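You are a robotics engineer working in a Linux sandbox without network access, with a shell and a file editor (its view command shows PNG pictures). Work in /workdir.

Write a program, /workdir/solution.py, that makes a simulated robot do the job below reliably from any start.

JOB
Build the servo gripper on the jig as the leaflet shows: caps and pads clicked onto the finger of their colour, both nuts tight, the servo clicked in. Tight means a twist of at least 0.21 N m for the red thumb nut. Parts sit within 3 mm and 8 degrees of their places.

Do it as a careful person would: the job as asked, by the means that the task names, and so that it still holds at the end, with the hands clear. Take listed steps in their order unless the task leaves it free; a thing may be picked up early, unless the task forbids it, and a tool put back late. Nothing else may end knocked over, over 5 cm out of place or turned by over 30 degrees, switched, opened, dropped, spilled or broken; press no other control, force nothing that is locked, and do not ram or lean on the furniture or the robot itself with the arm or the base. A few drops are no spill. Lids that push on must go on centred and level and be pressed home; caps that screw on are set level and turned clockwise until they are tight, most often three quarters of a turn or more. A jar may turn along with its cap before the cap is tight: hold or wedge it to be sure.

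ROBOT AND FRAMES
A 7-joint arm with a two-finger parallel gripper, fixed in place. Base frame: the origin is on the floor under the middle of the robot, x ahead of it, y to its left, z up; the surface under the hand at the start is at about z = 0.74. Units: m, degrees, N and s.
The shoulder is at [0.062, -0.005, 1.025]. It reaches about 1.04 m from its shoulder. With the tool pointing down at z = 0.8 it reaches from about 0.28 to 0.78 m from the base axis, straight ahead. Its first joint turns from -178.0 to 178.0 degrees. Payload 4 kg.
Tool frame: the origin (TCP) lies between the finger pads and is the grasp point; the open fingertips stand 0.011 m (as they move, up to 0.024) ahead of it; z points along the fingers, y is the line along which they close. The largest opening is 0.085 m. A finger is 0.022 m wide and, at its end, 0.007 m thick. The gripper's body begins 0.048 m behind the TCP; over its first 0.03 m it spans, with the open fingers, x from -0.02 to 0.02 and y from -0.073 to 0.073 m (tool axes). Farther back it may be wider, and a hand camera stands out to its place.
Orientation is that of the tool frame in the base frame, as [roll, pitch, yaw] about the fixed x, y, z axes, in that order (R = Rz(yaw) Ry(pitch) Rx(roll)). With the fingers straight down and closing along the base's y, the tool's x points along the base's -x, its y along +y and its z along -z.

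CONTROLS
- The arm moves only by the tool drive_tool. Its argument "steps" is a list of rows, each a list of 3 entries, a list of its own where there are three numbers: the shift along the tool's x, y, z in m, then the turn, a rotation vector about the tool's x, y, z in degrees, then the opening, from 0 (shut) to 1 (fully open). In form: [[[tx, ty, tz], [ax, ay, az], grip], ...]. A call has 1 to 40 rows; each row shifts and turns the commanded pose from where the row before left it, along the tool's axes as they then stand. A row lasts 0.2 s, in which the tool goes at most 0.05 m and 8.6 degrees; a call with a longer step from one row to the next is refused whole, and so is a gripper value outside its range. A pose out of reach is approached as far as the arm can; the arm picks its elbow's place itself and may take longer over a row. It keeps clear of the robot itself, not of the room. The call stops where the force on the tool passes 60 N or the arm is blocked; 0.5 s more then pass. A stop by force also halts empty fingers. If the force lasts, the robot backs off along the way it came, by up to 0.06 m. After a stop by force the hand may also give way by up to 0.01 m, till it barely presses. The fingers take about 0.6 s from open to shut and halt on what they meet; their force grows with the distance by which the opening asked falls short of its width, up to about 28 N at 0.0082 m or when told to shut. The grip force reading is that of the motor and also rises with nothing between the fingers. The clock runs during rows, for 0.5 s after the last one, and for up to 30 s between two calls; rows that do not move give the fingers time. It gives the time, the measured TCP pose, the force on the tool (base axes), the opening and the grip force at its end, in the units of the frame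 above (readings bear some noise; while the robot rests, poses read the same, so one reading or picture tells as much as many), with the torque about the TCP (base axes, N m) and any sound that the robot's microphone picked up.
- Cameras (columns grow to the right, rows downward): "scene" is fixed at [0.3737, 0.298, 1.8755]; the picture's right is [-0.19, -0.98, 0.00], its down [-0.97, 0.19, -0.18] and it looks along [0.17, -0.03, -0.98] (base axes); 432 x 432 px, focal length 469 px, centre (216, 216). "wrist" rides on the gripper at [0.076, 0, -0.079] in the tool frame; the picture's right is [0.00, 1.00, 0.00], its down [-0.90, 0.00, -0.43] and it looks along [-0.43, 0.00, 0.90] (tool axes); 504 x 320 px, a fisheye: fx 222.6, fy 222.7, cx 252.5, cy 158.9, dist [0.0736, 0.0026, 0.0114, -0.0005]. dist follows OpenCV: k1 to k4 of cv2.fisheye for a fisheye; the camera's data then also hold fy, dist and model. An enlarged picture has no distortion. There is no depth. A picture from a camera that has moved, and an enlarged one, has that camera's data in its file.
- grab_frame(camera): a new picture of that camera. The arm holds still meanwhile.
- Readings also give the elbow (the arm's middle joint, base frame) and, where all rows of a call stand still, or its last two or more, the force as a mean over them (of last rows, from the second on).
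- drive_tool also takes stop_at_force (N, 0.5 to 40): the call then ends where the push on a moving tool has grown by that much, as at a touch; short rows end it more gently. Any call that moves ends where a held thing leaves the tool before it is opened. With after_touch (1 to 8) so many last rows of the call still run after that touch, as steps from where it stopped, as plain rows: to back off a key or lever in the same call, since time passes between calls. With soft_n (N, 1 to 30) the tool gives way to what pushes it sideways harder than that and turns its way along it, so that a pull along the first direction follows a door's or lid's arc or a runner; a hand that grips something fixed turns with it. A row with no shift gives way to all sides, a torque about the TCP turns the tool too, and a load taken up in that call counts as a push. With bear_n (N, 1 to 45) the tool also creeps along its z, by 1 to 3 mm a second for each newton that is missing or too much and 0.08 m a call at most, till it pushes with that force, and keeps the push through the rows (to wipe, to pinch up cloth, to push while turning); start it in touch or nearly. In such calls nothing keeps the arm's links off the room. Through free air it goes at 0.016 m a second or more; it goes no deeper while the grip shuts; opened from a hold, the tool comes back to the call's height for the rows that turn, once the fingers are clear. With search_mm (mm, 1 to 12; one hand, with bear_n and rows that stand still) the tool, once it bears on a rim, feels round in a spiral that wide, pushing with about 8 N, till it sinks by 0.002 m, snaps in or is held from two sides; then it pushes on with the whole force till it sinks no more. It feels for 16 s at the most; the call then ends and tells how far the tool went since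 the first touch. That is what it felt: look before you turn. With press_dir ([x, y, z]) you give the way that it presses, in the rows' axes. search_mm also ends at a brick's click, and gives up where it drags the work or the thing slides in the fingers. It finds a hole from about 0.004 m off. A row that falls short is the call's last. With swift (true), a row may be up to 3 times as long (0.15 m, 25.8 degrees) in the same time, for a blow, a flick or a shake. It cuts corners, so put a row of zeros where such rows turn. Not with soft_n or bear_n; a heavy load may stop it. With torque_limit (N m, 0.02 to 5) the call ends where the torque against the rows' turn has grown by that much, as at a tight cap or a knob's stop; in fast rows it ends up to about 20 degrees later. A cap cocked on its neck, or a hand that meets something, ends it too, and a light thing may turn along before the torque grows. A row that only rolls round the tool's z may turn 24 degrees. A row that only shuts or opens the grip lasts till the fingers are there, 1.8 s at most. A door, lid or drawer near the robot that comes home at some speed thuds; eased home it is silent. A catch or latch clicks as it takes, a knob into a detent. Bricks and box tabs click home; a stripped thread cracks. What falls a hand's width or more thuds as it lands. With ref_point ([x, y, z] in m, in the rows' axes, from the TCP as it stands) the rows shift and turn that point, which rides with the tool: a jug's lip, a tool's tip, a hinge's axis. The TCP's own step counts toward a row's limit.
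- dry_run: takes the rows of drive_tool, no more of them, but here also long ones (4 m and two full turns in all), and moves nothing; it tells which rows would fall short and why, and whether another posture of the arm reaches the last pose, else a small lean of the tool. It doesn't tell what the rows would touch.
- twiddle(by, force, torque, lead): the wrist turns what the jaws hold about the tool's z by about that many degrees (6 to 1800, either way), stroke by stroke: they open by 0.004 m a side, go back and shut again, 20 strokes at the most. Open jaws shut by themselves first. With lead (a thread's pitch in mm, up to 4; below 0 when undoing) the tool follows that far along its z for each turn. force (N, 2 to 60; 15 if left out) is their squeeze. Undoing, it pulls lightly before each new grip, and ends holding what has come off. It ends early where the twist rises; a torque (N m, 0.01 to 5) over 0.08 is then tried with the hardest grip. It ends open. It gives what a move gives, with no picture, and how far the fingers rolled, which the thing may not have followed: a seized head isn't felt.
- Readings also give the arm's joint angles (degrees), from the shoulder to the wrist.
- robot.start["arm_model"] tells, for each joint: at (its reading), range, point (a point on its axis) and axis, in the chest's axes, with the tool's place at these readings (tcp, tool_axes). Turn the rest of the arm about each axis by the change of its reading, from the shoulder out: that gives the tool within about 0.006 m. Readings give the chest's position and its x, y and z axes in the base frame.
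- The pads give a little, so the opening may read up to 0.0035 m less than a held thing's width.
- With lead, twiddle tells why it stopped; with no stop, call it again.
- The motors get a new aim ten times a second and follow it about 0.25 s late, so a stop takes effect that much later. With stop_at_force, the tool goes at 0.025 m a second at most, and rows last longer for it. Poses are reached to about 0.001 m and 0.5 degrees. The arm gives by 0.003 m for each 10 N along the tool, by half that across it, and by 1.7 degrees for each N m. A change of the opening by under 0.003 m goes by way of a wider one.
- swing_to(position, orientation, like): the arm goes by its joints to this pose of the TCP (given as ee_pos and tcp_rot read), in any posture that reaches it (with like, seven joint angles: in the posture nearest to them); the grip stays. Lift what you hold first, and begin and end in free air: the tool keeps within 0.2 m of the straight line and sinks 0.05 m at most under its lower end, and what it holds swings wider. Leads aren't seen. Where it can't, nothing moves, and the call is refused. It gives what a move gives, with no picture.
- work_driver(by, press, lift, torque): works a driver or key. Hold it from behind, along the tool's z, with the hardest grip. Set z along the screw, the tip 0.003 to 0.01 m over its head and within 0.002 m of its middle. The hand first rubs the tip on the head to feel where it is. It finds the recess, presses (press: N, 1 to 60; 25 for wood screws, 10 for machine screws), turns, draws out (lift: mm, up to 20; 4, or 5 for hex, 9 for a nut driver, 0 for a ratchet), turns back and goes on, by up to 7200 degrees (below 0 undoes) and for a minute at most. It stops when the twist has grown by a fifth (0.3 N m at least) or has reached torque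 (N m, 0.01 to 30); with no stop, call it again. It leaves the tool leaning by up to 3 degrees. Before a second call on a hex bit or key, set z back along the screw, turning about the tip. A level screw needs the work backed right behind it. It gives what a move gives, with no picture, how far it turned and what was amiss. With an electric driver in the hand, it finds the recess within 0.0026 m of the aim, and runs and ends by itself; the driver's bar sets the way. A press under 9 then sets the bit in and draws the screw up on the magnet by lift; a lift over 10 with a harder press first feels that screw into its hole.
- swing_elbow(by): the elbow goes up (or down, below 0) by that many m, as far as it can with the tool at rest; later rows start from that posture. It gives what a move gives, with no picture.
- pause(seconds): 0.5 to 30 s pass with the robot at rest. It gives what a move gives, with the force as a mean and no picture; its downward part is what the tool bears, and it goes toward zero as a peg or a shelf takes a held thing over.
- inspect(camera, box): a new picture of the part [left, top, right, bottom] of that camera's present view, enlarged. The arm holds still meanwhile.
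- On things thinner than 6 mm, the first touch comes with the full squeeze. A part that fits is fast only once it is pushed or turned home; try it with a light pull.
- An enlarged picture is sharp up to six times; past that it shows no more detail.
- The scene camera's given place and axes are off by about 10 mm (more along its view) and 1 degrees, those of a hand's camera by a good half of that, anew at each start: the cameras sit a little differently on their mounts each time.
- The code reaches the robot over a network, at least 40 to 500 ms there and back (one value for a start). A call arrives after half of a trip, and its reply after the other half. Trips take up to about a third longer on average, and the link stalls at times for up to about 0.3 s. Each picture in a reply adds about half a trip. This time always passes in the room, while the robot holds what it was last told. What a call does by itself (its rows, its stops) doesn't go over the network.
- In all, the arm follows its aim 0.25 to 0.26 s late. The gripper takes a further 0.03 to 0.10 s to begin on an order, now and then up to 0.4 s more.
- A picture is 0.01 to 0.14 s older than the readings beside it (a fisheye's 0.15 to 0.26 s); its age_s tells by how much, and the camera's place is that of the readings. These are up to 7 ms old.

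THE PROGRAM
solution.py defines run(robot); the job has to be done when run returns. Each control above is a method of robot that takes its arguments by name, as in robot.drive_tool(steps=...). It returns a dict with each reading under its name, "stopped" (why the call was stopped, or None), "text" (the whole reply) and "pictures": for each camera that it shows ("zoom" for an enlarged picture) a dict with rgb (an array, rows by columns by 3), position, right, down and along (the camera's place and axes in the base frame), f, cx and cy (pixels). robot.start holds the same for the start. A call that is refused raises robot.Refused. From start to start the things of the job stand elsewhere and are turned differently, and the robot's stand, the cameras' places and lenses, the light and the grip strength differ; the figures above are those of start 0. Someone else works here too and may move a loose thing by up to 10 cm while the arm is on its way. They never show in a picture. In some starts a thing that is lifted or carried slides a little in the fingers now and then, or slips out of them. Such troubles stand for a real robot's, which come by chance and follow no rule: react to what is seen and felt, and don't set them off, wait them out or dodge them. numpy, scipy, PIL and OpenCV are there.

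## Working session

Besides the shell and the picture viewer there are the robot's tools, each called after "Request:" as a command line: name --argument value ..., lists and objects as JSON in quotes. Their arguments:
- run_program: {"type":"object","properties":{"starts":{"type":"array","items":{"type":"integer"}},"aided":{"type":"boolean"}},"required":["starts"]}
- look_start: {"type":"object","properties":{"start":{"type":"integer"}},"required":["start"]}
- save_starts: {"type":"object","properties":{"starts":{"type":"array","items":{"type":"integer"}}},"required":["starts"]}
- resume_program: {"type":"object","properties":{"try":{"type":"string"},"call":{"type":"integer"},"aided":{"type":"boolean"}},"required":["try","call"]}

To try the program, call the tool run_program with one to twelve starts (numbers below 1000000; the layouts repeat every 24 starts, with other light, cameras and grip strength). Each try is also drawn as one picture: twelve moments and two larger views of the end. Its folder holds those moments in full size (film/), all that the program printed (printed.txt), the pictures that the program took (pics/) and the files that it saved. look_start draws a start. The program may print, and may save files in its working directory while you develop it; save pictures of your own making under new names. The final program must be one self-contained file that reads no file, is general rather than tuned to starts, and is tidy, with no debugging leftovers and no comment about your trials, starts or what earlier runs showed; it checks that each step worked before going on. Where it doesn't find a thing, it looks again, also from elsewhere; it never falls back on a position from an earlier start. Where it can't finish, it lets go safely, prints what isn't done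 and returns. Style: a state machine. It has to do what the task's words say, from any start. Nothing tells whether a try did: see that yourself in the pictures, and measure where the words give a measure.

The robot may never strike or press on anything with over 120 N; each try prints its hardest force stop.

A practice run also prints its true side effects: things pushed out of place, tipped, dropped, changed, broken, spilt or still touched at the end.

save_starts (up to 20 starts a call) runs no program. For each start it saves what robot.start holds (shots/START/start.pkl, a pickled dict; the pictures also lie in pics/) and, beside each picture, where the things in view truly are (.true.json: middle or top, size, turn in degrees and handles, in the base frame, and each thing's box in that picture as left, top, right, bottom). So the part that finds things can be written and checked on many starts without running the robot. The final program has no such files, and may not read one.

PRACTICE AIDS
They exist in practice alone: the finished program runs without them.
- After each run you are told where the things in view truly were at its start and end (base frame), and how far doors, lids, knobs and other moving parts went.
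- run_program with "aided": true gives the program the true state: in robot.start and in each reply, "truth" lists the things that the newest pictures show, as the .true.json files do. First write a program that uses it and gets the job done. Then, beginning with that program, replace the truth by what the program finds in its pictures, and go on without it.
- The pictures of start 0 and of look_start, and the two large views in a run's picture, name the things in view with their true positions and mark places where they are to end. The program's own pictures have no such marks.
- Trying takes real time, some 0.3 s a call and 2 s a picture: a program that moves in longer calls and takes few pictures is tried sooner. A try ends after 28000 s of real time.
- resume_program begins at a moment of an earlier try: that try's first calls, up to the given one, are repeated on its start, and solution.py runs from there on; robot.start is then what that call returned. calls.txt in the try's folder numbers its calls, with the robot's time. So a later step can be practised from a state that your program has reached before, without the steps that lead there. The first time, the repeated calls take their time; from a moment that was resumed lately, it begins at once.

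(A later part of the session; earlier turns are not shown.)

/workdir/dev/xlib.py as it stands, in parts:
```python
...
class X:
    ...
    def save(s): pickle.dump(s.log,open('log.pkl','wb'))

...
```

Request:
run_program --starts '[0]'

```text
start 0: the program ran to its end; ended at 751 s after 225 calls; force stops 0; side effects: none; picture: runs/004_start0/film.png
truly, at the start (base frame, m): black palm plate middle [0.524, 0.331, 0.759], turned -77.0 degrees; orange finger middle [0.503, -0.003, 0.754], turned -93.0 degrees; orange gear arm middle [0.719, 0.017, 0.745], turned 7.0 degrees; white link middle [0.65, -0.093, 0.745], turned -99.0 degrees; green finger middle [0.612, 0.562, 0.754], turned -94.0 degrees; green gear arm middle [0.73, 0.421, 0.745], turned -143.0 degrees; white link middle [0.79, 0.548, 0.745], turned 115.0 degrees; brass pinion middle [0.535, -0.206, 0.749], turned -95.0 degrees; blue cover plate middle [0.565, 0.437, 0.747], turned -85.0 degrees; metal spacer middle [0.732, -0.114, 0.746], turned -107.0 degrees; metal spacer middle [0.61, -0.032, 0.746], turned -174.0 degrees; orange retaining cap middle [0.628, 0.017, 0.747], turned 168.0 degrees; orange retaining cap middle [0.451, -0.105, 0.747], turned 32.0 degrees; orange fingertip pad middle [0.464, 0.25, 0.75], turned -45.0 degrees; green retaining cap middle [0.427, -0.149, 0.747], turned 113.0 degrees; green retaining cap middle [0.829, -0.116, 0.747], turned 62.0 degrees
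truly, at the end (base frame, m): black palm plate middle [0.524, 0.331, 0.759], turned -77.0 degrees; orange finger middle [0.503, -0.003, 0.754], turned -93.0 degrees; orange gear arm middle [0.719, 0.017, 0.745], turned 7.0 degrees; white link middle [0.65, -0.093, 0.745], turned -99.0 degrees; green finger middle [0.612, 0.562, 0.754], turned -94.0 degrees; green gear arm middle [0.73, 0.421, 0.745], turned -143.0 degrees; white link middle [0.79, 0.548, 0.745], turned 115.0 degrees; brass pinion middle [0.535, -0.206, 0.749], turned -95.0 degrees; blue cover plate middle [0.565, 0.437, 0.747], turned -85.0 degrees; metal spacer middle [0.732, -0.114, 0.746], turned -107.0 degrees; metal spacer middle [0.61, -0.032, 0.746], turned -174.0 degrees; orange retaining cap middle [0.628, 0.017, 0.747], turned 168.0 degrees; orange retaining cap middle [0.451, -0.105, 0.747], turned 32.0 degrees; orange fingertip pad middle [0.464, 0.25, 0.75], turned -45.0 degrees; green retaining cap middle [0.427, -0.149, 0.747], turned 113.0 degrees; green retaining cap middle [0.829, -0.116, 0.747], turned 62.0 degrees
[0.6101 0.1528 0.9541] [0.61   0.1527 0.9539] [179.9, -0.1, 14.9] [14.6 39.7 -1.7 66.1  1.3 74.2 -1.4] [ 0.0004 -0.0004 -0.0001] 5.880109786987305
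mount [ 0.0767 -0.0004 -0.0791] [-0.0014  1.     -0.0006] [-0.4301 -0.      0.9029]
[0.6062 0.1551 0.9541] [0.6064 0.155  0.9543] [179.9, 0.0, 105.0] [16.2 39.1  1.  67.1 -0.6 73.7 89.7] [ 0.0002 -0.0007 -0.0003] 13.001710653305054
mount [ 0.0771 -0.0001 -0.0787] [-0.0016  1.     -0.002 ] [-0.4308  0.0011  0.9024]
[0.6039 0.1526 0.9541] [0.604  0.1523 0.9543] [179.9, 0.1, 170.0] [ 13.8  38.8  -3.3  67.7   2.2  73.4 153. ] [ 0.0005 -0.0005  0.0004] 18.833989143371582
mount [ 0.0765  0.0005 -0.0789] [-0.0014  1.      0.0001] [-0.4313 -0.0007  0.9022]
[0.6078 0.1489 0.9541] [0.608  0.1489 0.9541] [-179.9, 0.1, -74.7] [ 16.2  39.    2.4  67.2  -1.7  73.6 -88.6] [ 0.0006 -0.0005  0.0003] 29.35388159751892
mount [ 0.0763  0.0002 -0.0788] [-0.0012  1.      0.0022] [-0.4304 -0.0024  0.9027]
[0.6046 0.15   0.9541] [0.6048 0.1501 0.9547] [-179.7, 0.0, -140.1] [  15.8   38.6    0.9   67.9   -0.3   73.4 -155.1] [-0.0002 -0.0013  0.    ] 35.683090925216675
mount [ 0.0768  0.0002 -0.0788] [0.0002 1.     0.0003] [-0.4323 -0.0002  0.9018]
no ik [0.679  0.1713 0.9404]
[0.5813 0.1075 0.9078] [0.5815 0.1077 0.9076] [-179.9, -15.1, 59.9] [-1.7 32.4 -9.4 91.8 -9.8 47.7 60.1] [-0.      0.0004  0.0004] 46.01282858848572
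mount [ 0.0767 -0.0004 -0.0791] [-0.0014  1.     -0.0017] [-0.4298  0.001   0.9029]
no ik [ 0.405  -0.0835  0.8343]
no ik [0.7393 0.4062 0.8242]
no ik [0.7335 0.4224 0.8184]
no ik [0.728  0.4242 0.8184]
no ik [0.7491 0.374  0.8323]
no ik [0.617  0.5571 0.8613]
no ik [0.6046 0.5567 0.8545]
no ik [0.6185 0.5556 0.8545]
no ik [0.6549 0.5019 0.8603]
527.7708513736725
```

```bash
cd /workdir; cat > dev/show.py <<'EOF'
import pickle,sys,numpy as np
from PIL import Image,ImageDraw
def sheet(ims,out,cols,labels=None,scale=1):
    ims=[Image.fromarray(np.ascontiguousarray(i)) for i in ims]
    if scale!=1: ims=[i.resize((int(i.width*scale),int(i.height*scale)),Image.LANCZOS) for i in ims]
    w=max(i.width for i in ims);h=max(i.height for i in ims);rows=(len(ims)+cols-1)//cols
    M=Image.new('RGB',(w*cols,h*rows));d=ImageDraw.Draw(M)
    for k,i in enumerate(ims):
        M.paste(i,((k%cols)*w,(k//cols)*h))
        if labels: d.text(((k%cols)*w+2,(k//cols)*h+2),str(labels[k]),fill=(255,255,0))
    M.save(out)
if __name__=='__main__':
    L=pickle.load(open(sys.argv[1],'rb'));tags=sys.argv[4:]
    S=[(i,l) for i,l in enumerate(L) if l['tag'] in tags]
    sheet([l['pic']['rgb'] for i,l in S],sys.argv[2],int(sys.argv[3]),[f"{i} {l['tag']}" for i,l in S])
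EOF
python3 dev/show.py runs/004_start0/log.pkl tmp/a.png 4 palm ofinger; python3 dev/show.py runs/004_start0/log.pkl tmp/b.png 4 pinion servo;
```

```text
(no output)
```

View /workdir/tmp/a.png

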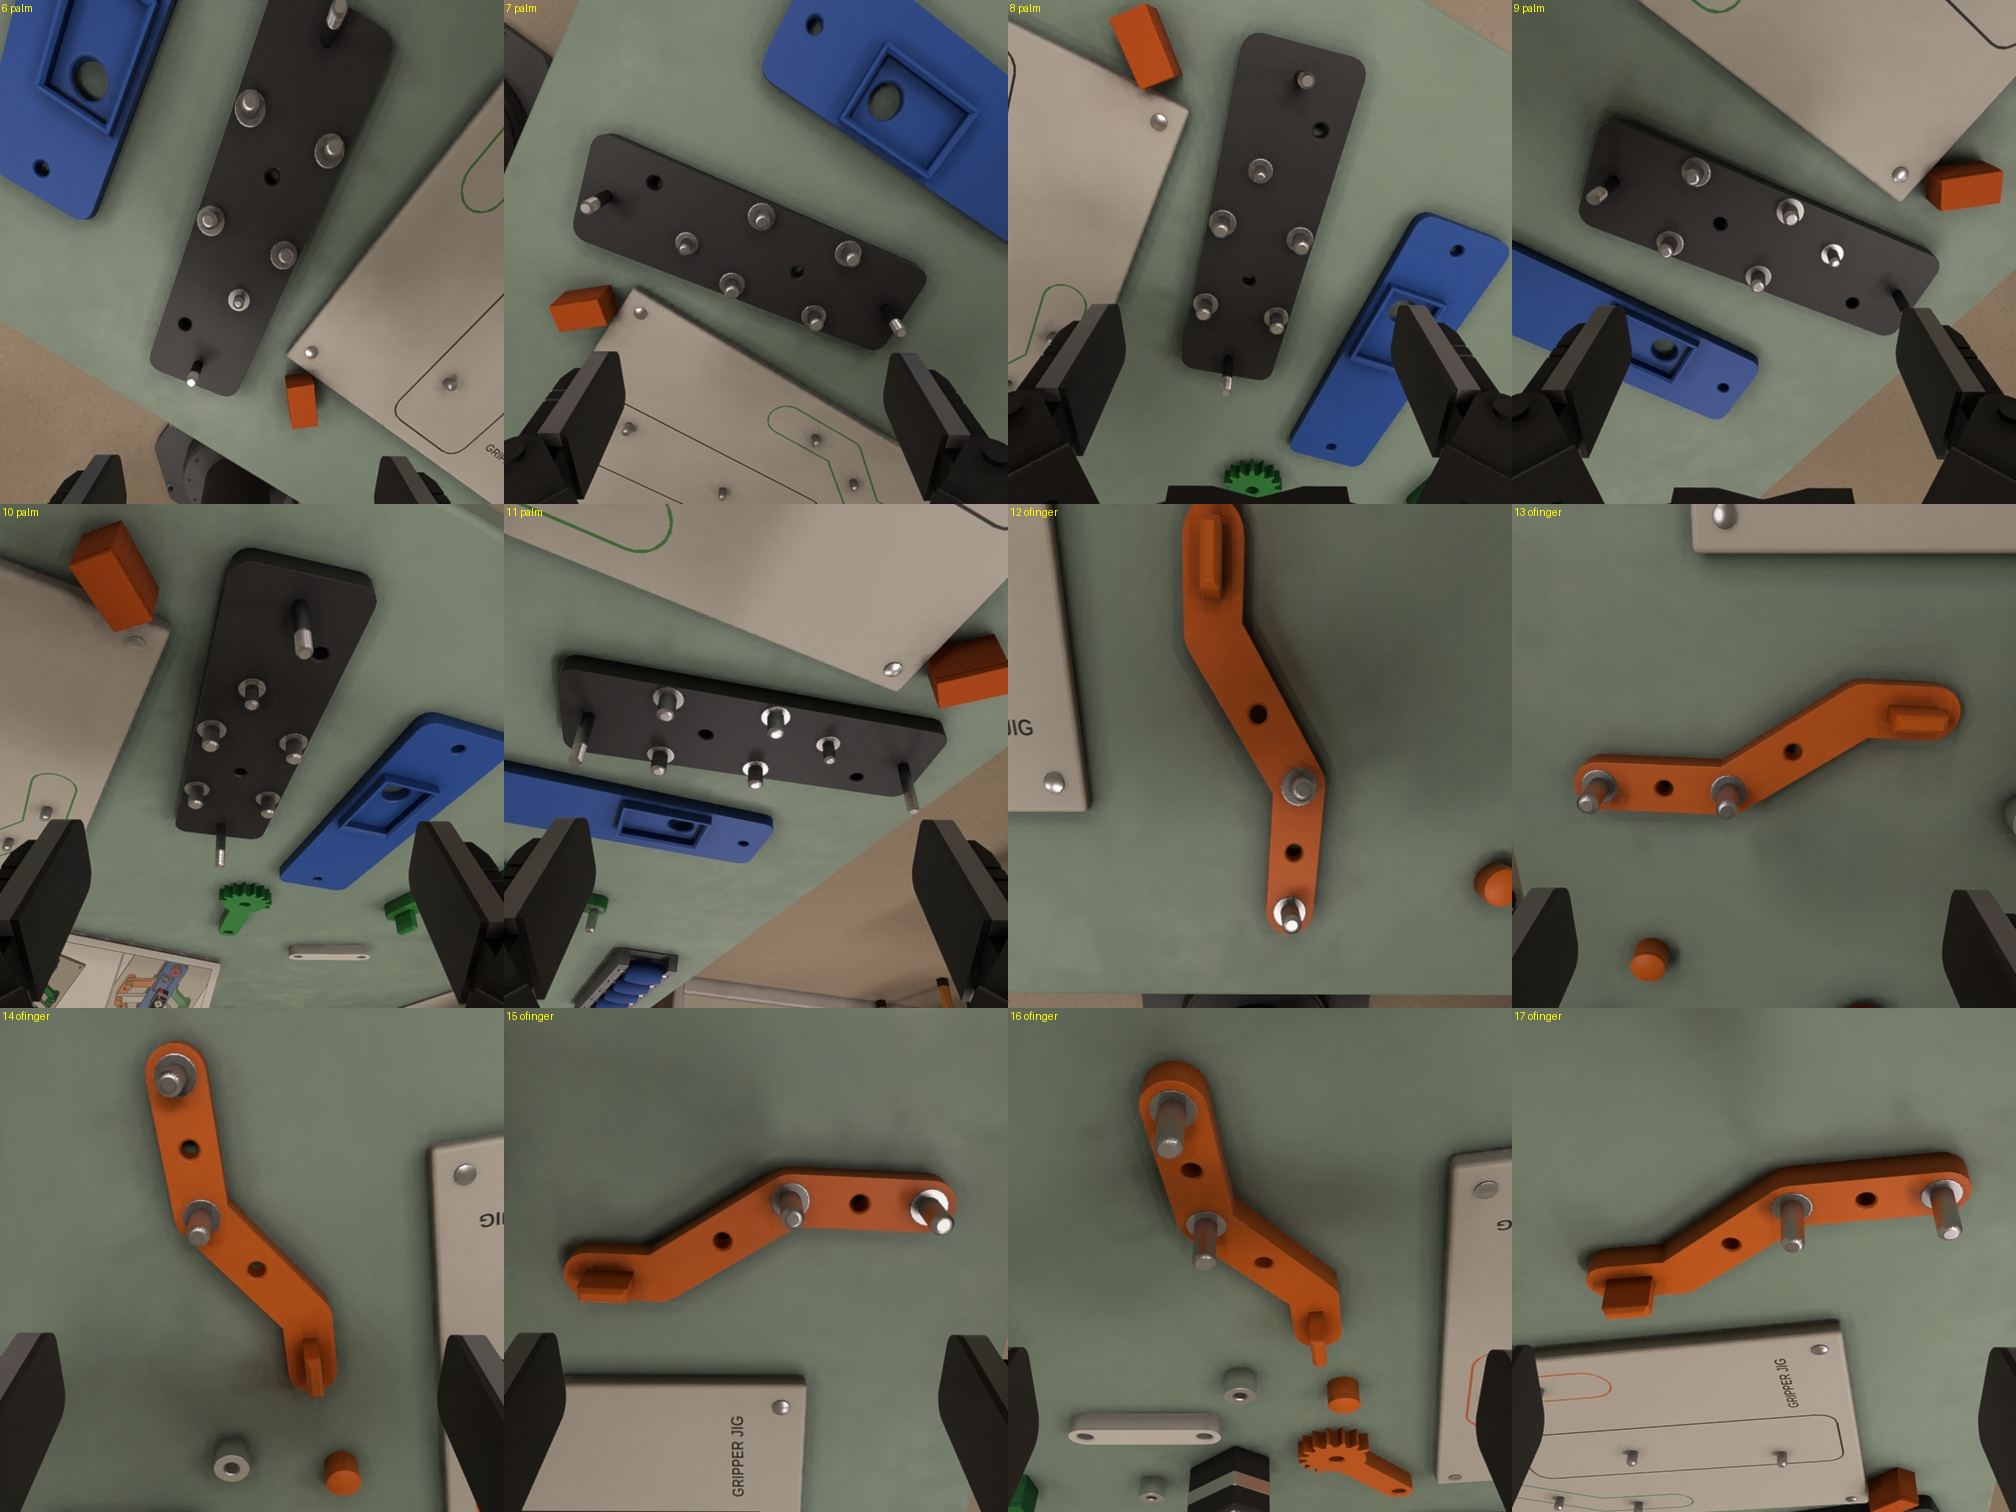

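View /workdir/tmp/b.png

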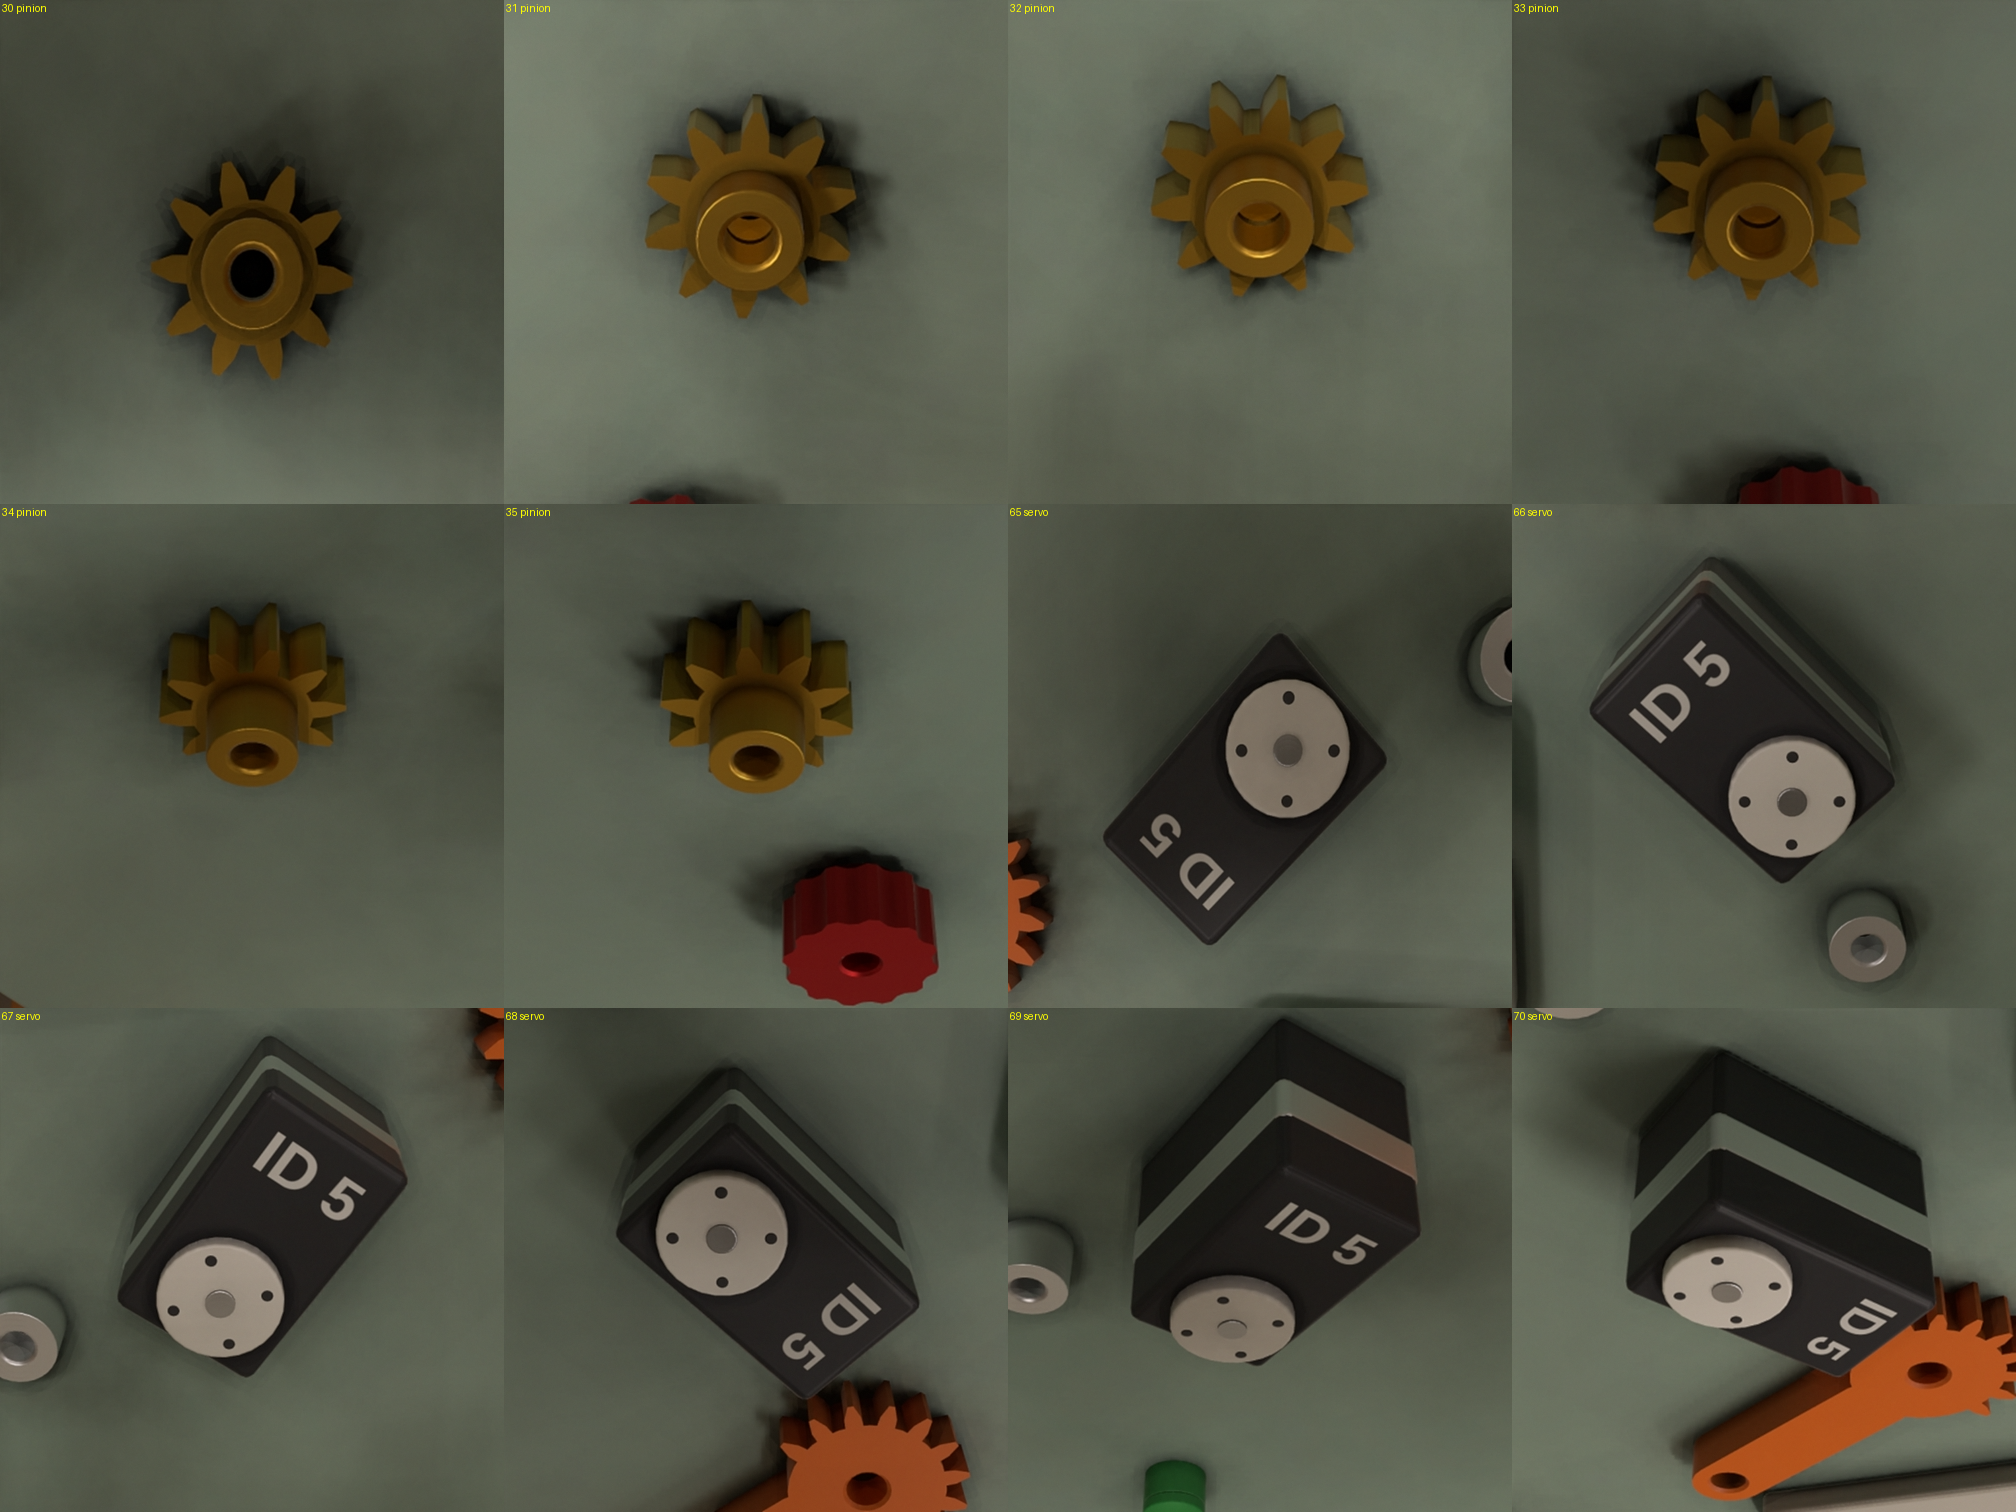

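```bash
cd /workdir; python3 - <<'EOF'
import sys;sys.path.insert(0,'dev')
from show import *
L=pickle.load(open('runs/004_start0/log.pkl','rb'))
print([(i,l['tag']) for i,l in enumerate(L)])
idx=[18,19,23,24,28,36,40,42,43,47,48,52,53,57,58,59,60,63,71,72]
sheet([L[i]['pic']['rgb'] for i in idx],'tmp/a.png',5,[f"{i} {L[i]['tag']}" for i in idx],0.78)
EOF
```

```text
[(0, 'jig'), (1, 'jig'), (2, 'jig'), (3, 'jig'), (4, 'jig'), (5, 'jig'), (6, 'palm'), (7, 'palm'), (8, 'palm'), (9, 'palm'), (10, 'palm'), (11, 'palm'), (12, 'ofinger'), (13, 'ofinger'), (14, 'ofinger'), (15, 'ofinger'), (16, 'ofinger'), (17, 'ofinger'), (18, 'ogear'), (19, 'ogear'), (20, 'ogear'), (21, 'ogear'), (22, 'ogear'), (23, 'ogear'), (24, 'link'), (25, 'link'), (26, 'link'), (27, 'link'), (28, 'link'), (29, 'link'), (30, 'pinion'), (31, 'pinion'), (32, 'pinion'), (33, 'pinion'), (34, 'pinion'), (35, 'pinion'), (36, 'nut'), (37, 'nut'), (38, 'nut'), (39, 'nut'), (40, 'nut'), (41, 'nut'), (42, 'cover'), (43, 'cover'), (44, 'cover'), (45, 'cover'), (46, 'cover'), (47, 'cover'), (48, 'spacer'), (49, 'spacer'), (50, 'spacer'), (51, 'spacer'), (52, 'spacer'), (53, 'spacer'), (54, 'cap'), (55, 'cap'), (56, 'cap'), (57, 'cap'), (58, 'cap'), (59, 'pad'), (60, 'pad'), (61, 'pad'), (62, 'pad'), (63, 'pad'), (64, 'pad'), (65, 'servo'), (66, 'servo'), (67, 'servo'), (68, 'servo'), (69, 'servo'), (70, 'servo'), (71, 'ggear'), (72, 'ggear'), (73, 'gfinger'), (74, 'gfinger')]
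```

View /workdir/tmp/a.png

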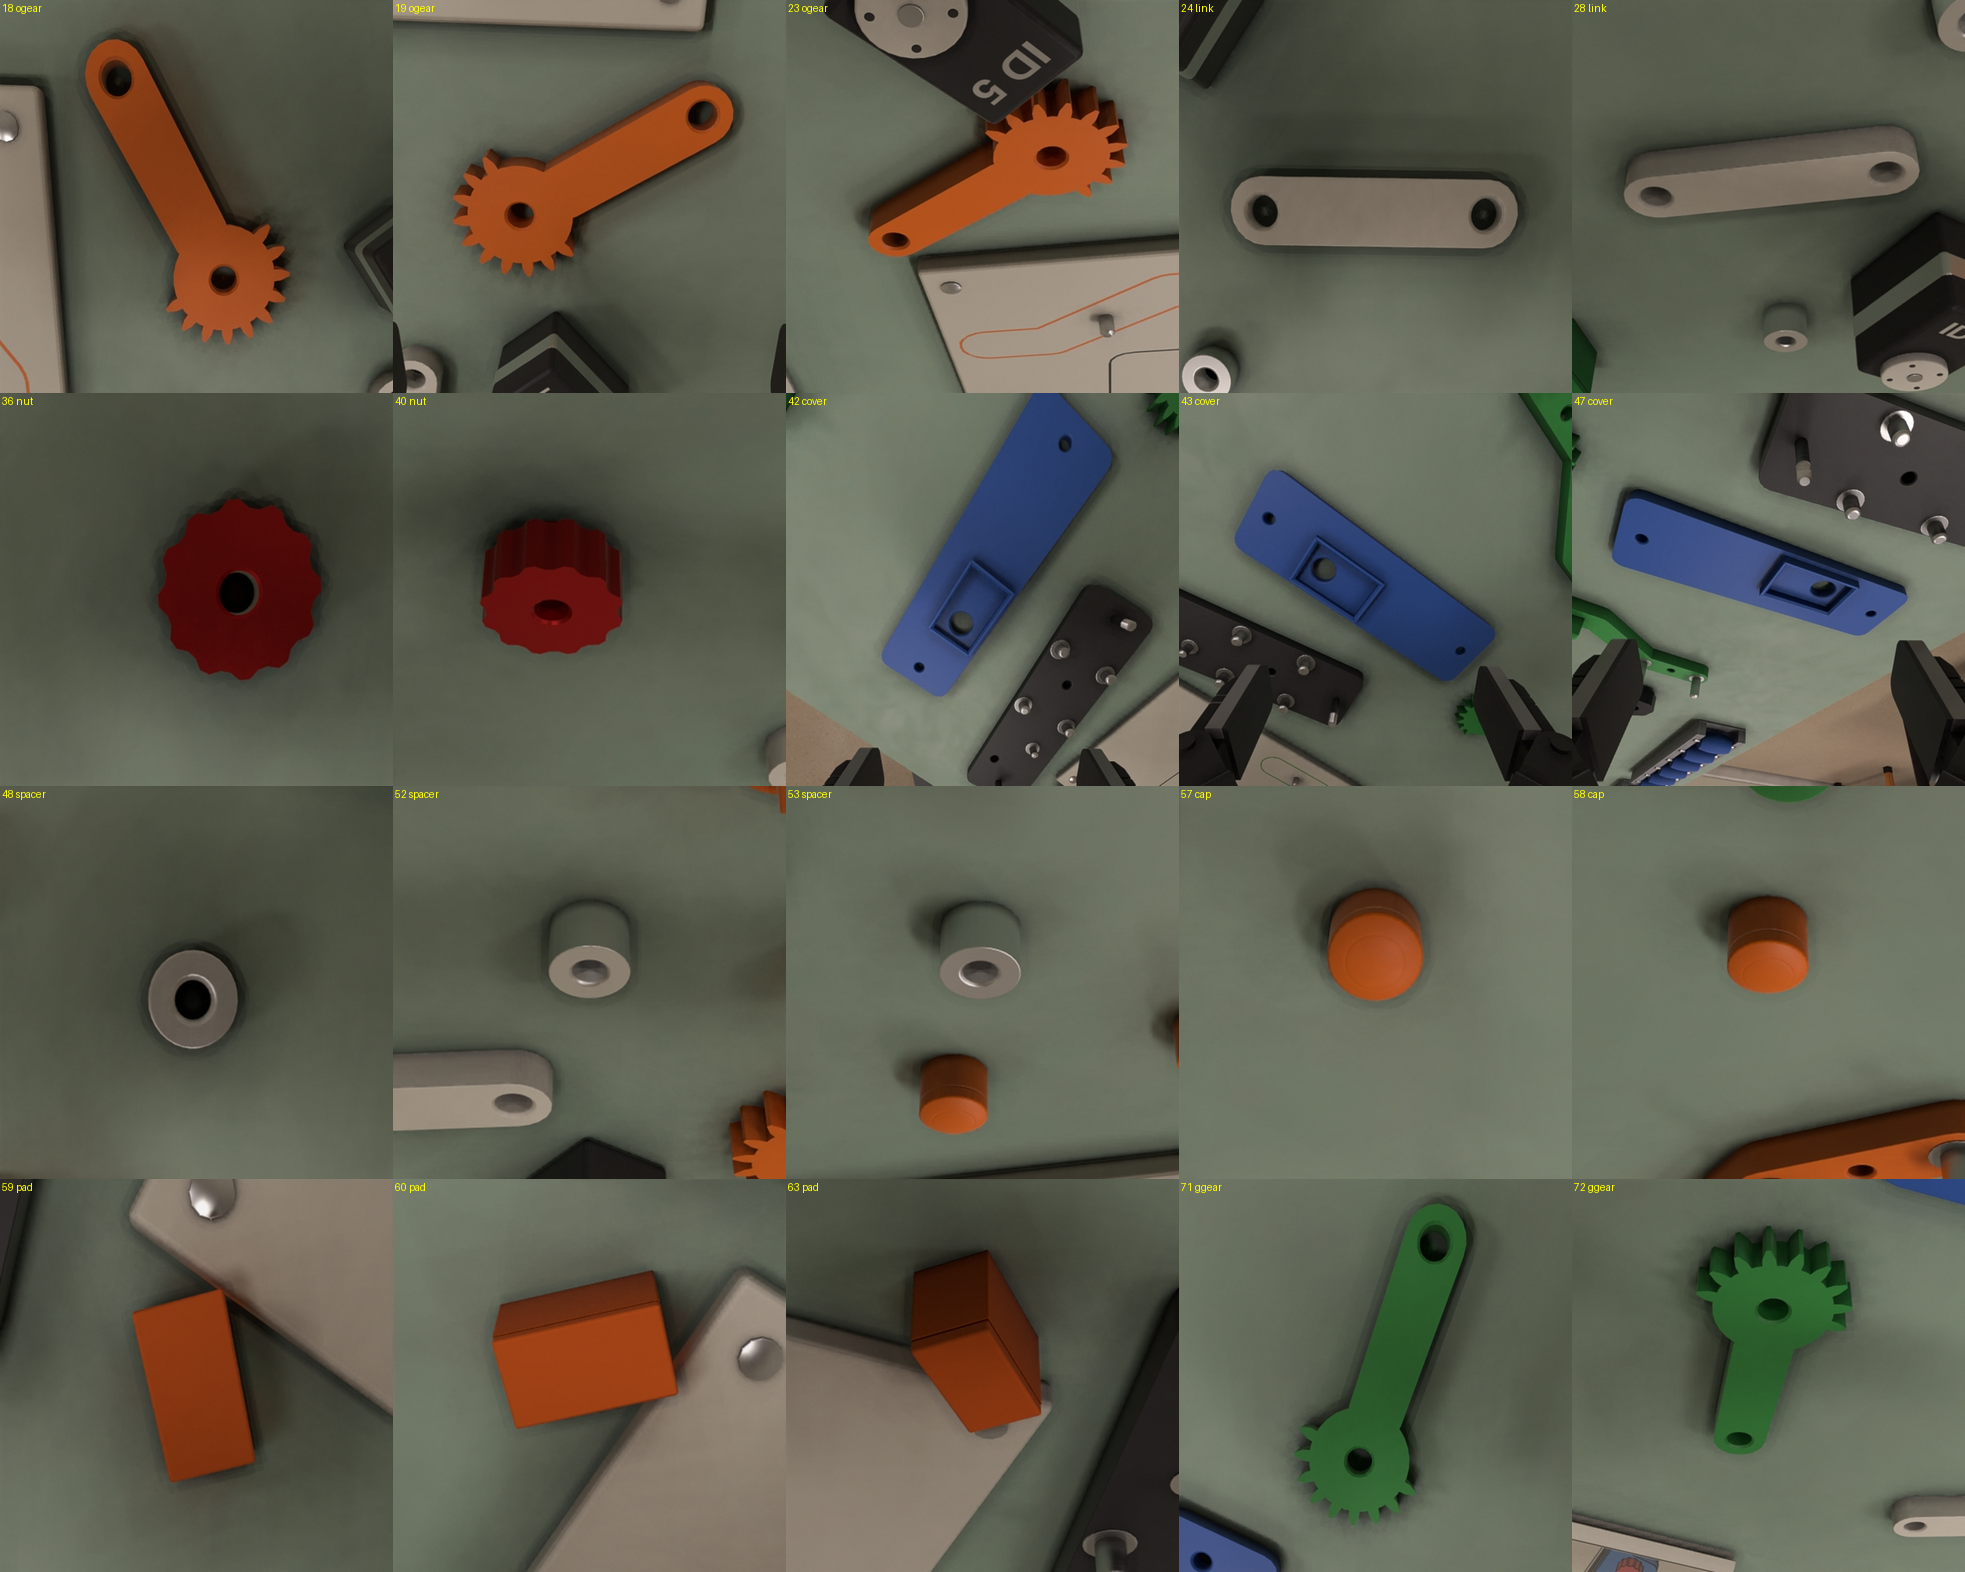

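```bash
cd /workdir; cat > dev/geo.py <<'EOF'
import numpy as np,cv2,pickle
from scipy.spatial.transform import Rotation as Ro
from scipy.optimize import least_squares
from show import sheet
np.set_printoptions(precision=4,suppress=True,linewidth=200)
def campose(w,m=np.zeros(6)):
    A=np.array([w['right'],w['down'],w['along']]).T
    u,_,v=np.linalg.svd(A);A=u@v
    return np.array(w['position'])+A@m[:3], A@Ro.from_rotvec(m[3:]).as_matrix()
def proj(w,P,m,off=0.0):
    c,A=campose(w,m);q=(np.atleast_2d(P)-c)@A
    return q[:,:2]/q[:,2:]*w['f']+[w['cx']+off,w['cy']+off]
def back(w,uv,z,m,off=0.0):
    c,A=campose(w,m);uv=np.atleast_2d(uv)
    d=np.c_[(uv-[w['cx']+off,w['cy']+off])/w['f'],np.ones(len(uv))]@A.T
    return c+d*((z-c[2])/d[:,2])[:,None]
def rect(w,o,yaw,z,W,H,res,m,off=0.0):
    """top view: x of the frame to the right, y up"""
    u,v=np.meshgrid((np.arange(W)-(W-1)/2)*res,-(np.arange(H)-(H-1)/2)*res)
    c,s=np.cos(np.radians(yaw)),np.sin(np.radians(yaw))
    P=np.c_[(o[0]+c*u-s*v).ravel(),(o[1]+s*u+c*v).ravel(),np.full(u.size,z)]
    uv=proj(w,P,m,off).reshape(H,W,2).astype(np.float32)
    return cv2.remap(w['rgb'],uv[...,0],uv[...,1],cv2.INTER_CUBIC)
EOF
cd dev; python3 - <<'EOF'
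from geo import *
L=pickle.load(open('../runs/004_start0/log.pkl','rb'))
m=np.zeros(6)
ims=[rect(L[i]['pic'],(0.607,0.152),-90,0.748,520,600,0.0005,m) for i in range(6)]
sheet(ims,'../tmp/a.png',3)
EOF
```

```text
(no output)
```

View /workdir/tmp/a.png

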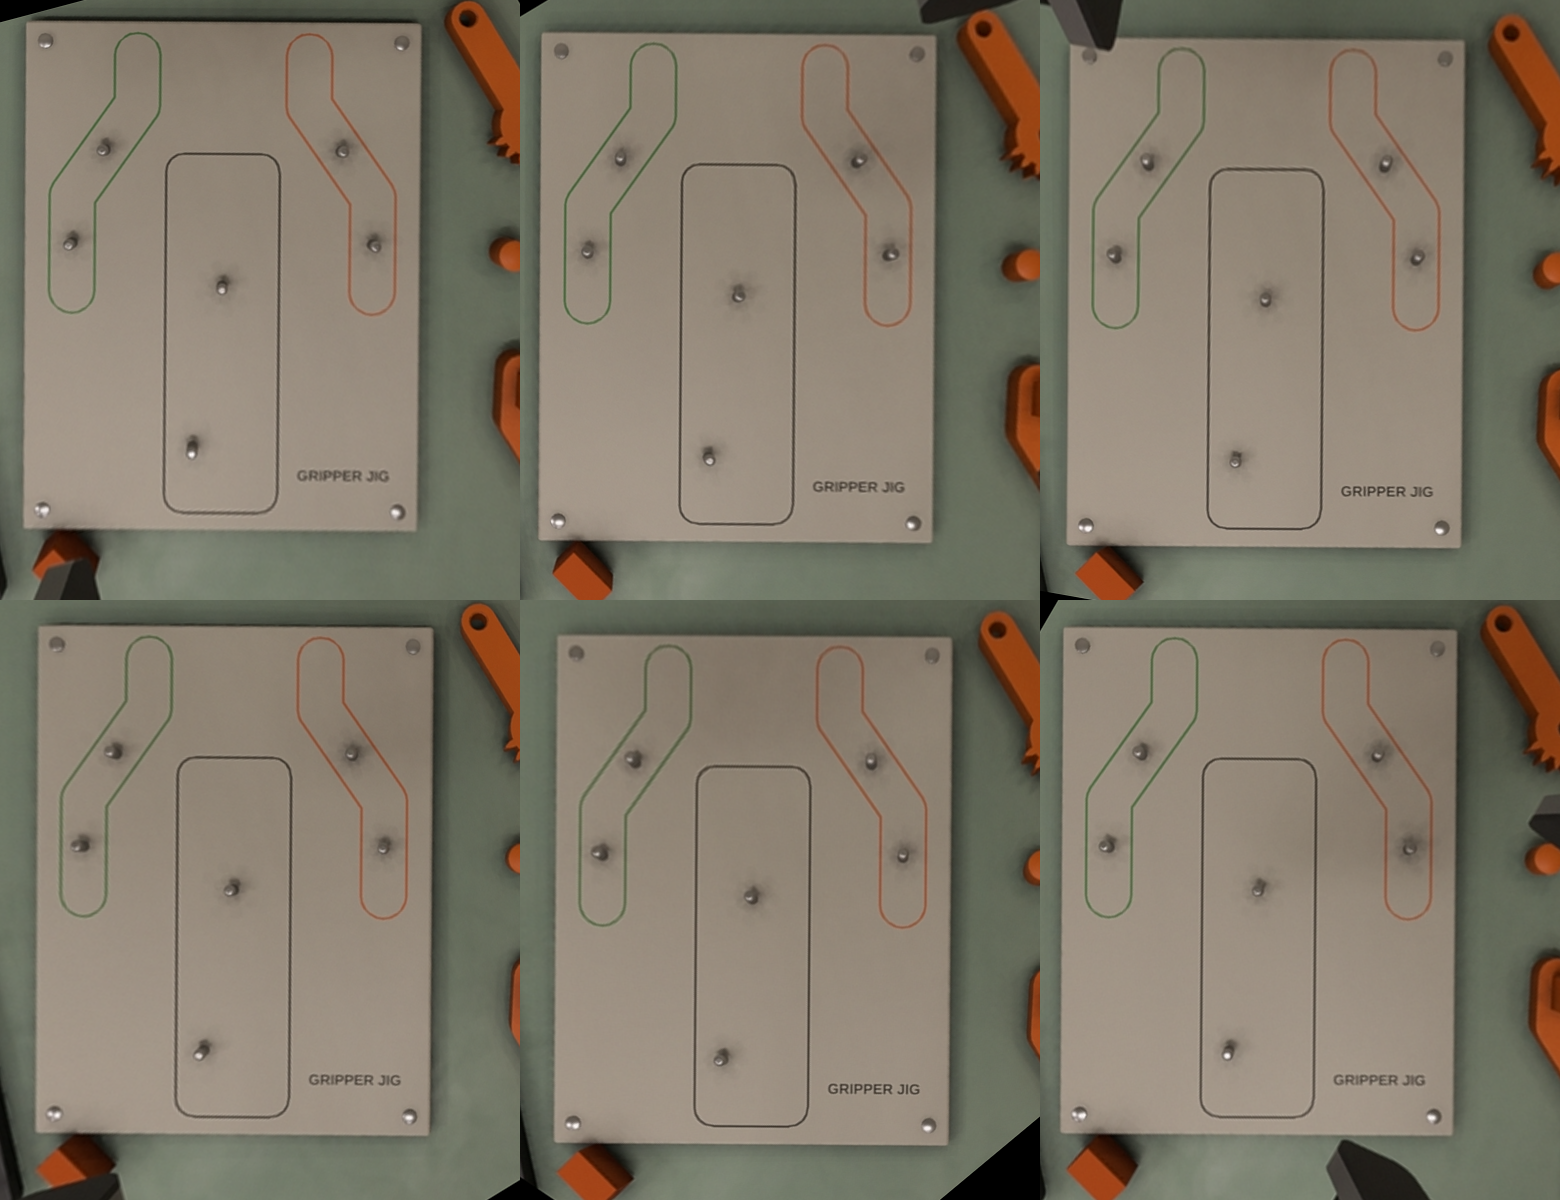

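```bash
cd /workdir/dev; cat > fitjig.py <<'EOF'
from geo import *
from scipy.ndimage import map_coordinates,gaussian_filter1d
L=pickle.load(open('../runs/004_start0/log.pkl','rb'))
def seg(a,b,n):
    t=(np.arange(n)+.5)/n;a=np.array(a);b=np.array(b);d=(b-a)/np.linalg.norm(b-a)
    return np.c_[a+np.outer(0.08+0.84*t,b-a),np.tile([d[1],-d[0]],(n,1))]
def arc(c,r,a0,a1,n):
    a=np.radians(a0+(a1-a0)*(np.arange(n)+.5)/n);d=np.c_[np.cos(a),np.sin(a)]
    return np.c_[np.array(c)+r*d,d]
def model(s):
    hw,y0,y1,rc,fx0,fy0,fy1,fx2,fy2,fy3,fr=s
    o=[seg((hw,y0+rc),(hw,y1-rc),40),seg((-hw,y1-rc),(-hw,y0+rc),40),seg((hw-rc,y1),(-hw+rc,y1),12),seg((-hw+rc,y0),(hw-rc,y0),12),
       arc((hw-rc,y1-rc),rc,0,90,4),arc((-hw+rc,y1-rc),rc,90,180,4),arc((-hw+rc,y0+rc),rc,180,270,4),arc((hw-rc,y0+rc),rc,270,360,4)]
    K=np.array([[fx0,fy0],[fx0,fy1],[fx2,fy2],[fx2,fy3]]);f=[]
    for i,n in enumerate((10,14,7)):
        d=K[i+1]-K[i];d/=np.linalg.norm(d);nn=np.array([d[1],-d[0]])*fr
        f+=[seg(K[i]+nn,K[i+1]+nn,n),seg(K[i+1]-nn,K[i]-nn,n)]
    f+=[arc(K[0],fr,180,360,12),arc(K[3],fr,0,180,12)]
    f=np.vstack(f)
    return np.vstack(o+[f,f*[-1,1,-1,1]])
def world(M,pose):
    x,y,z,a=pose;c,s=np.cos(a),np.sin(a);R=np.array([[c,-s],[s,c]])
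    return np.c_[M[:,:2]/1e3@R.T+[x,y],np.full(len(M),z)],np.c_[M[:,2:]@R.T,np.zeros(len(M))]
def measure(w,P,N,m,rng,off):
    uv=proj(w,P,m,off);T=np.c_[-N[:,1],N[:,0],N[:,2]];t=proj(w,P+1e-4*T,m,off)-uv;t/=np.linalg.norm(t,axis=1)[:,None];n=np.c_[t[:,1],-t[:,0]]
    s=np.arange(-rng-6,rng+6.01,.25);g=np.log(w['rgb'].astype(float).sum(2)+10)
    pr=0
    for k in(-1,0,1):
        q=uv[:,None]+s[None,:,None]*n[:,None]+k*t[:,None];pr=pr+map_coordinates(g,[q[...,1],q[...,0]],order=3,cval=np.nan,prefilter=False)/3
    d=gaussian_filter1d(pr,6,axis=1,order=2)[:,24:-24]*36;s=s[24:-24]
    d=np.nan_to_num(d,nan=-1);i=np.clip(d.argmax(1),1,len(s)-2);r=np.arange(len(i));a,b,c=d[r,i-1],d[r,i],d[r,i+1]
    o=s[i]+.25*np.clip(.5*(a-c)/(a-2*b+c-1e-12),-1,1)
    return uv+o[:,None]*n,n,(b>0.012)&(b>=a)&(b>=c)&(a>0)&(c>0)
if __name__=='__main__':
  for off in (0.0,-0.5):
    s0=np.array([28.5,-113.5,66,9,75.5,-3,44,43.5,89,114.5,11.5]);m=np.zeros(6);pose=np.array([0.6105,0.1705,0.748,np.radians(-90.5)]);s=s0.copy()
    ids=list(range(6))
    for it,rng in enumerate((12,10,6,3,2,2,2)):
        if it==4: ids=list(range(6))+[6,7,17,23]
        P,N=world(model(s),pose);D=[measure(L[i]['pic'],P,N,m,rng,off) for i in ids]
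        def res(x,split=False):
            ss=x[10:] if it>1 else s0
            P,N=world(model(ss),x[6:10])
            r=[(((proj(L[i]['pic'],P,x[:6],off)-d[0])*d[1]).sum(1))[d[2]] for i,d in zip(ids,D)]
            if split: return r
            return np.concatenate(r+[[(x[10+2]-66)*10],x[:3]*100,x[3:6]*10])
        sol=least_squares(res,np.r_[m,pose,s],loss='cauchy',f_scale=max(.3,rng/6),x_scale=np.r_[[1e-3]*3,[3e-3]*3,[1e-3]*3,3e-3,[1]*11])
        m,pose,s=sol.x[:6],sol.x[6:10],sol.x[10:]
        print(off,rng,m[:3]*1e3,np.degrees(m[3:]),pose,[(len(r),round(float(np.median(np.abs(r))),2)) for r in res(sol.x,True)])
    print(s)
    pickle.dump((m,pose,s,off),open(f'cal0_{off}.pkl','wb'))
EOF
python3 fitjig.py
```

```text
0.0 12 [-1.3519  4.7472  3.2078] [ 0.3316  0.7829 -1.8546] [ 0.6102  0.1693  0.7455 -1.5422] [(292, 0.21), (291, 0.27), (292, 0.28), (289, 0.29), (292, 0.27), (279, 0.31)]
0.0 10 [-1.0649  4.277   3.1604] [ 0.2332  0.6355 -1.4012] [ 0.6103  0.1692  0.7456 -1.5507] [(291, 0.18), (288, 0.24), (288, 0.26), (287, 0.23), (285, 0.24), (290, 0.34)]
0.0 6 [  0.2113   5.7086 -10.4138] [-0.0317  0.1892 -0.4148] [ 0.6134  0.1699  0.747  -1.5695] [(292, 0.12), (292, 0.11), (288, 0.1), (292, 0.1), (288, 0.14), (292, 0.08)]
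0.0 3 [  0.1988   5.7183 -10.62  ] [-0.0378  0.1926 -0.4197] [ 0.6134  0.1699  0.747  -1.5694] [(292, 0.12), (292, 0.1), (292, 0.09), (292, 0.1), (292, 0.14), (292, 0.08)]
0.0 2 [  0.3395   5.81   -12.4177] [-0.0919  0.1353 -0.2652] [ 0.6139  0.17    0.7472 -1.5722] [(292, 0.12), (292, 0.11), (292, 0.1), (292, 0.09), (292, 0.12), (292, 0.07), (5, 0.65), (44, 0.07), (144, 0.04), (7, 0.57)]
0.0 2 [  0.0736   6.303  -14.1289] [-0.093   0.1768 -0.2404] [ 0.6141  0.17    0.7482 -1.5725] [(292, 0.12), (292, 0.17), (292, 0.09), (292, 0.07), (292, 0.15), (292, 0.16), (33, 0.09), (127, 0.29), (168, 0.07), (69, 0.23)]
0.0 2 [  0.0825   6.3493 -14.2313] [-0.09    0.1775 -0.2501] [ 0.6141  0.17    0.7482 -1.5724] [(292, 0.12), (292, 0.18), (292, 0.09), (292, 0.07), (292, 0.14), (292, 0.17), (52, 0.28), (128, 0.29), (169, 0.07), (68, 0.18)]
[  29.9255 -123.6059   66.       10.2932   79.2129   -6.3311   43.4364   45.2761   91.5982  117.3257   11.9626]
-0.5 12 [-1.5933  4.3887  3.4906] [ 0.3526  0.748  -1.822 ] [ 0.6102  0.1693  0.7453 -1.5427] [(290, 0.22), (291, 0.27), (290, 0.26), (289, 0.27), (291, 0.27), (279, 0.3)]
-0.5 10 [-1.5262  3.9864  3.3633] [ 0.2609  0.6866 -1.5886] [ 0.6102  0.1693  0.7455 -1.547 ] [(291, 0.18), (288, 0.25), (288, 0.27), (287, 0.22), (285, 0.24), (290, 0.34)]
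-0.5 6 [-0.2634  5.368  -9.9449] [ 0.0014  0.2379 -0.5916] [ 0.6133  0.1699  0.7468 -1.5661] [(292, 0.11), (292, 0.11), (288, 0.09), (292, 0.08), (288, 0.12), (292, 0.09)]
-0.5 3 [ -0.2737   5.3756 -10.1374] [-0.0046  0.2416 -0.6018] [ 0.6133  0.1699  0.7468 -1.5658] [(292, 0.12), (292, 0.1), (292, 0.09), (292, 0.08), (292, 0.11), (292, 0.09)]
-0.5 2 [ -0.0707   5.505  -12.3811] [-0.0662  0.1451 -0.3104] [ 0.6139  0.17    0.7471 -1.5711] [(292, 0.12), (292, 0.1), (292, 0.1), (292, 0.07), (292, 0.09), (292, 0.08), (4, 0.69), (16, 0.38), (139, 0.05), (2, 0.24)]
-0.5 2 [ -0.0265   5.9898 -13.708 ] [-0.0433  0.1205 -0.2326] [ 0.6141  0.17    0.7476 -1.5726] [(292, 0.13), (292, 0.14), (292, 0.09), (292, 0.08), (292, 0.1), (292, 0.14), (33, 0.12), (127, 0.21), (168, 0.06), (69, 0.19)]
-0.5 2 [ -0.0228   6.062  -13.849 ] [-0.0377  0.1237 -0.2497] [ 0.6142  0.17    0.7477 -1.5723] [(292, 0.12), (292, 0.15), (292, 0.08), (292, 0.07), (292, 0.1), (292, 0.16), (52, 0.27), (128, 0.19), (169, 0.07), (68, 0.17)]
[  29.9343 -123.7286   66.       10.3018   79.2563   -6.3568   43.5003   45.3133   91.659   117.3738   11.972 ]
```

```bash
cd /workdir/dev; cat >> geo.py <<'EOF'
def grid(im,res,step=10):
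    im=np.ascontiguousarray(im.copy());H,W=im.shape[:2];ov=im.copy()
    for k in range(-30,31):
        u=(W-1)/2+k*step*1e-3/res;v=(H-1)/2-k*step*1e-3/res
        if 0<=u<W: cv2.line(ov,(int(round(u)),0),(int(round(u)),H),(255,255,0) if k==0 else (255,255,255),1);cv2.putText(im,str(k*step),(int(u)+2,H-4),0,.35,(255,255,0),1)
        if 0<=v<H: cv2.line(ov,(0,int(round(v))),(W,int(round(v))),(255,255,0) if k==0 else (255,255,255),1);cv2.putText(im,str(k*step),(2,int(v)-2),0,.35,(255,255,0),1)
    return cv2.addWeighted(im,.75,ov,.25,0)
def bright(im,g=1.5): return np.clip(im.astype(float)*g,0,255).astype(np.uint8)
EOF
python3 - <<'EOF'
from geo import *
L=pickle.load(open('../runs/004_start0/log.pkl','rb'))
m,pose,s,off=pickle.load(open('cal0_-0.5.pkl','rb'))
ims=[grid(bright(rect(L[i]['pic'],(0.524,0.331),-77,0.750,330,1000,0.0002,m,off),1.8),0.0002) for i in (7,8,11)]
ims+=[grid(bright(rect(L[i]['pic'],(0.565,0.437),-85,0.746,330,1000,0.0002,m,off)),0.0002) for i in (43,44,47)]
sheet(ims,'../tmp/a.png',6)
ims=[grid(bright(rect(L[i]['pic'],(0.503,-0.003),-93,0.750,400,1000,0.00015,m,off)),0.00015) for i in (13,14,15,17)]
sheet(ims,'../tmp/b.png',6)
EOF
```

```text
(no output)
```

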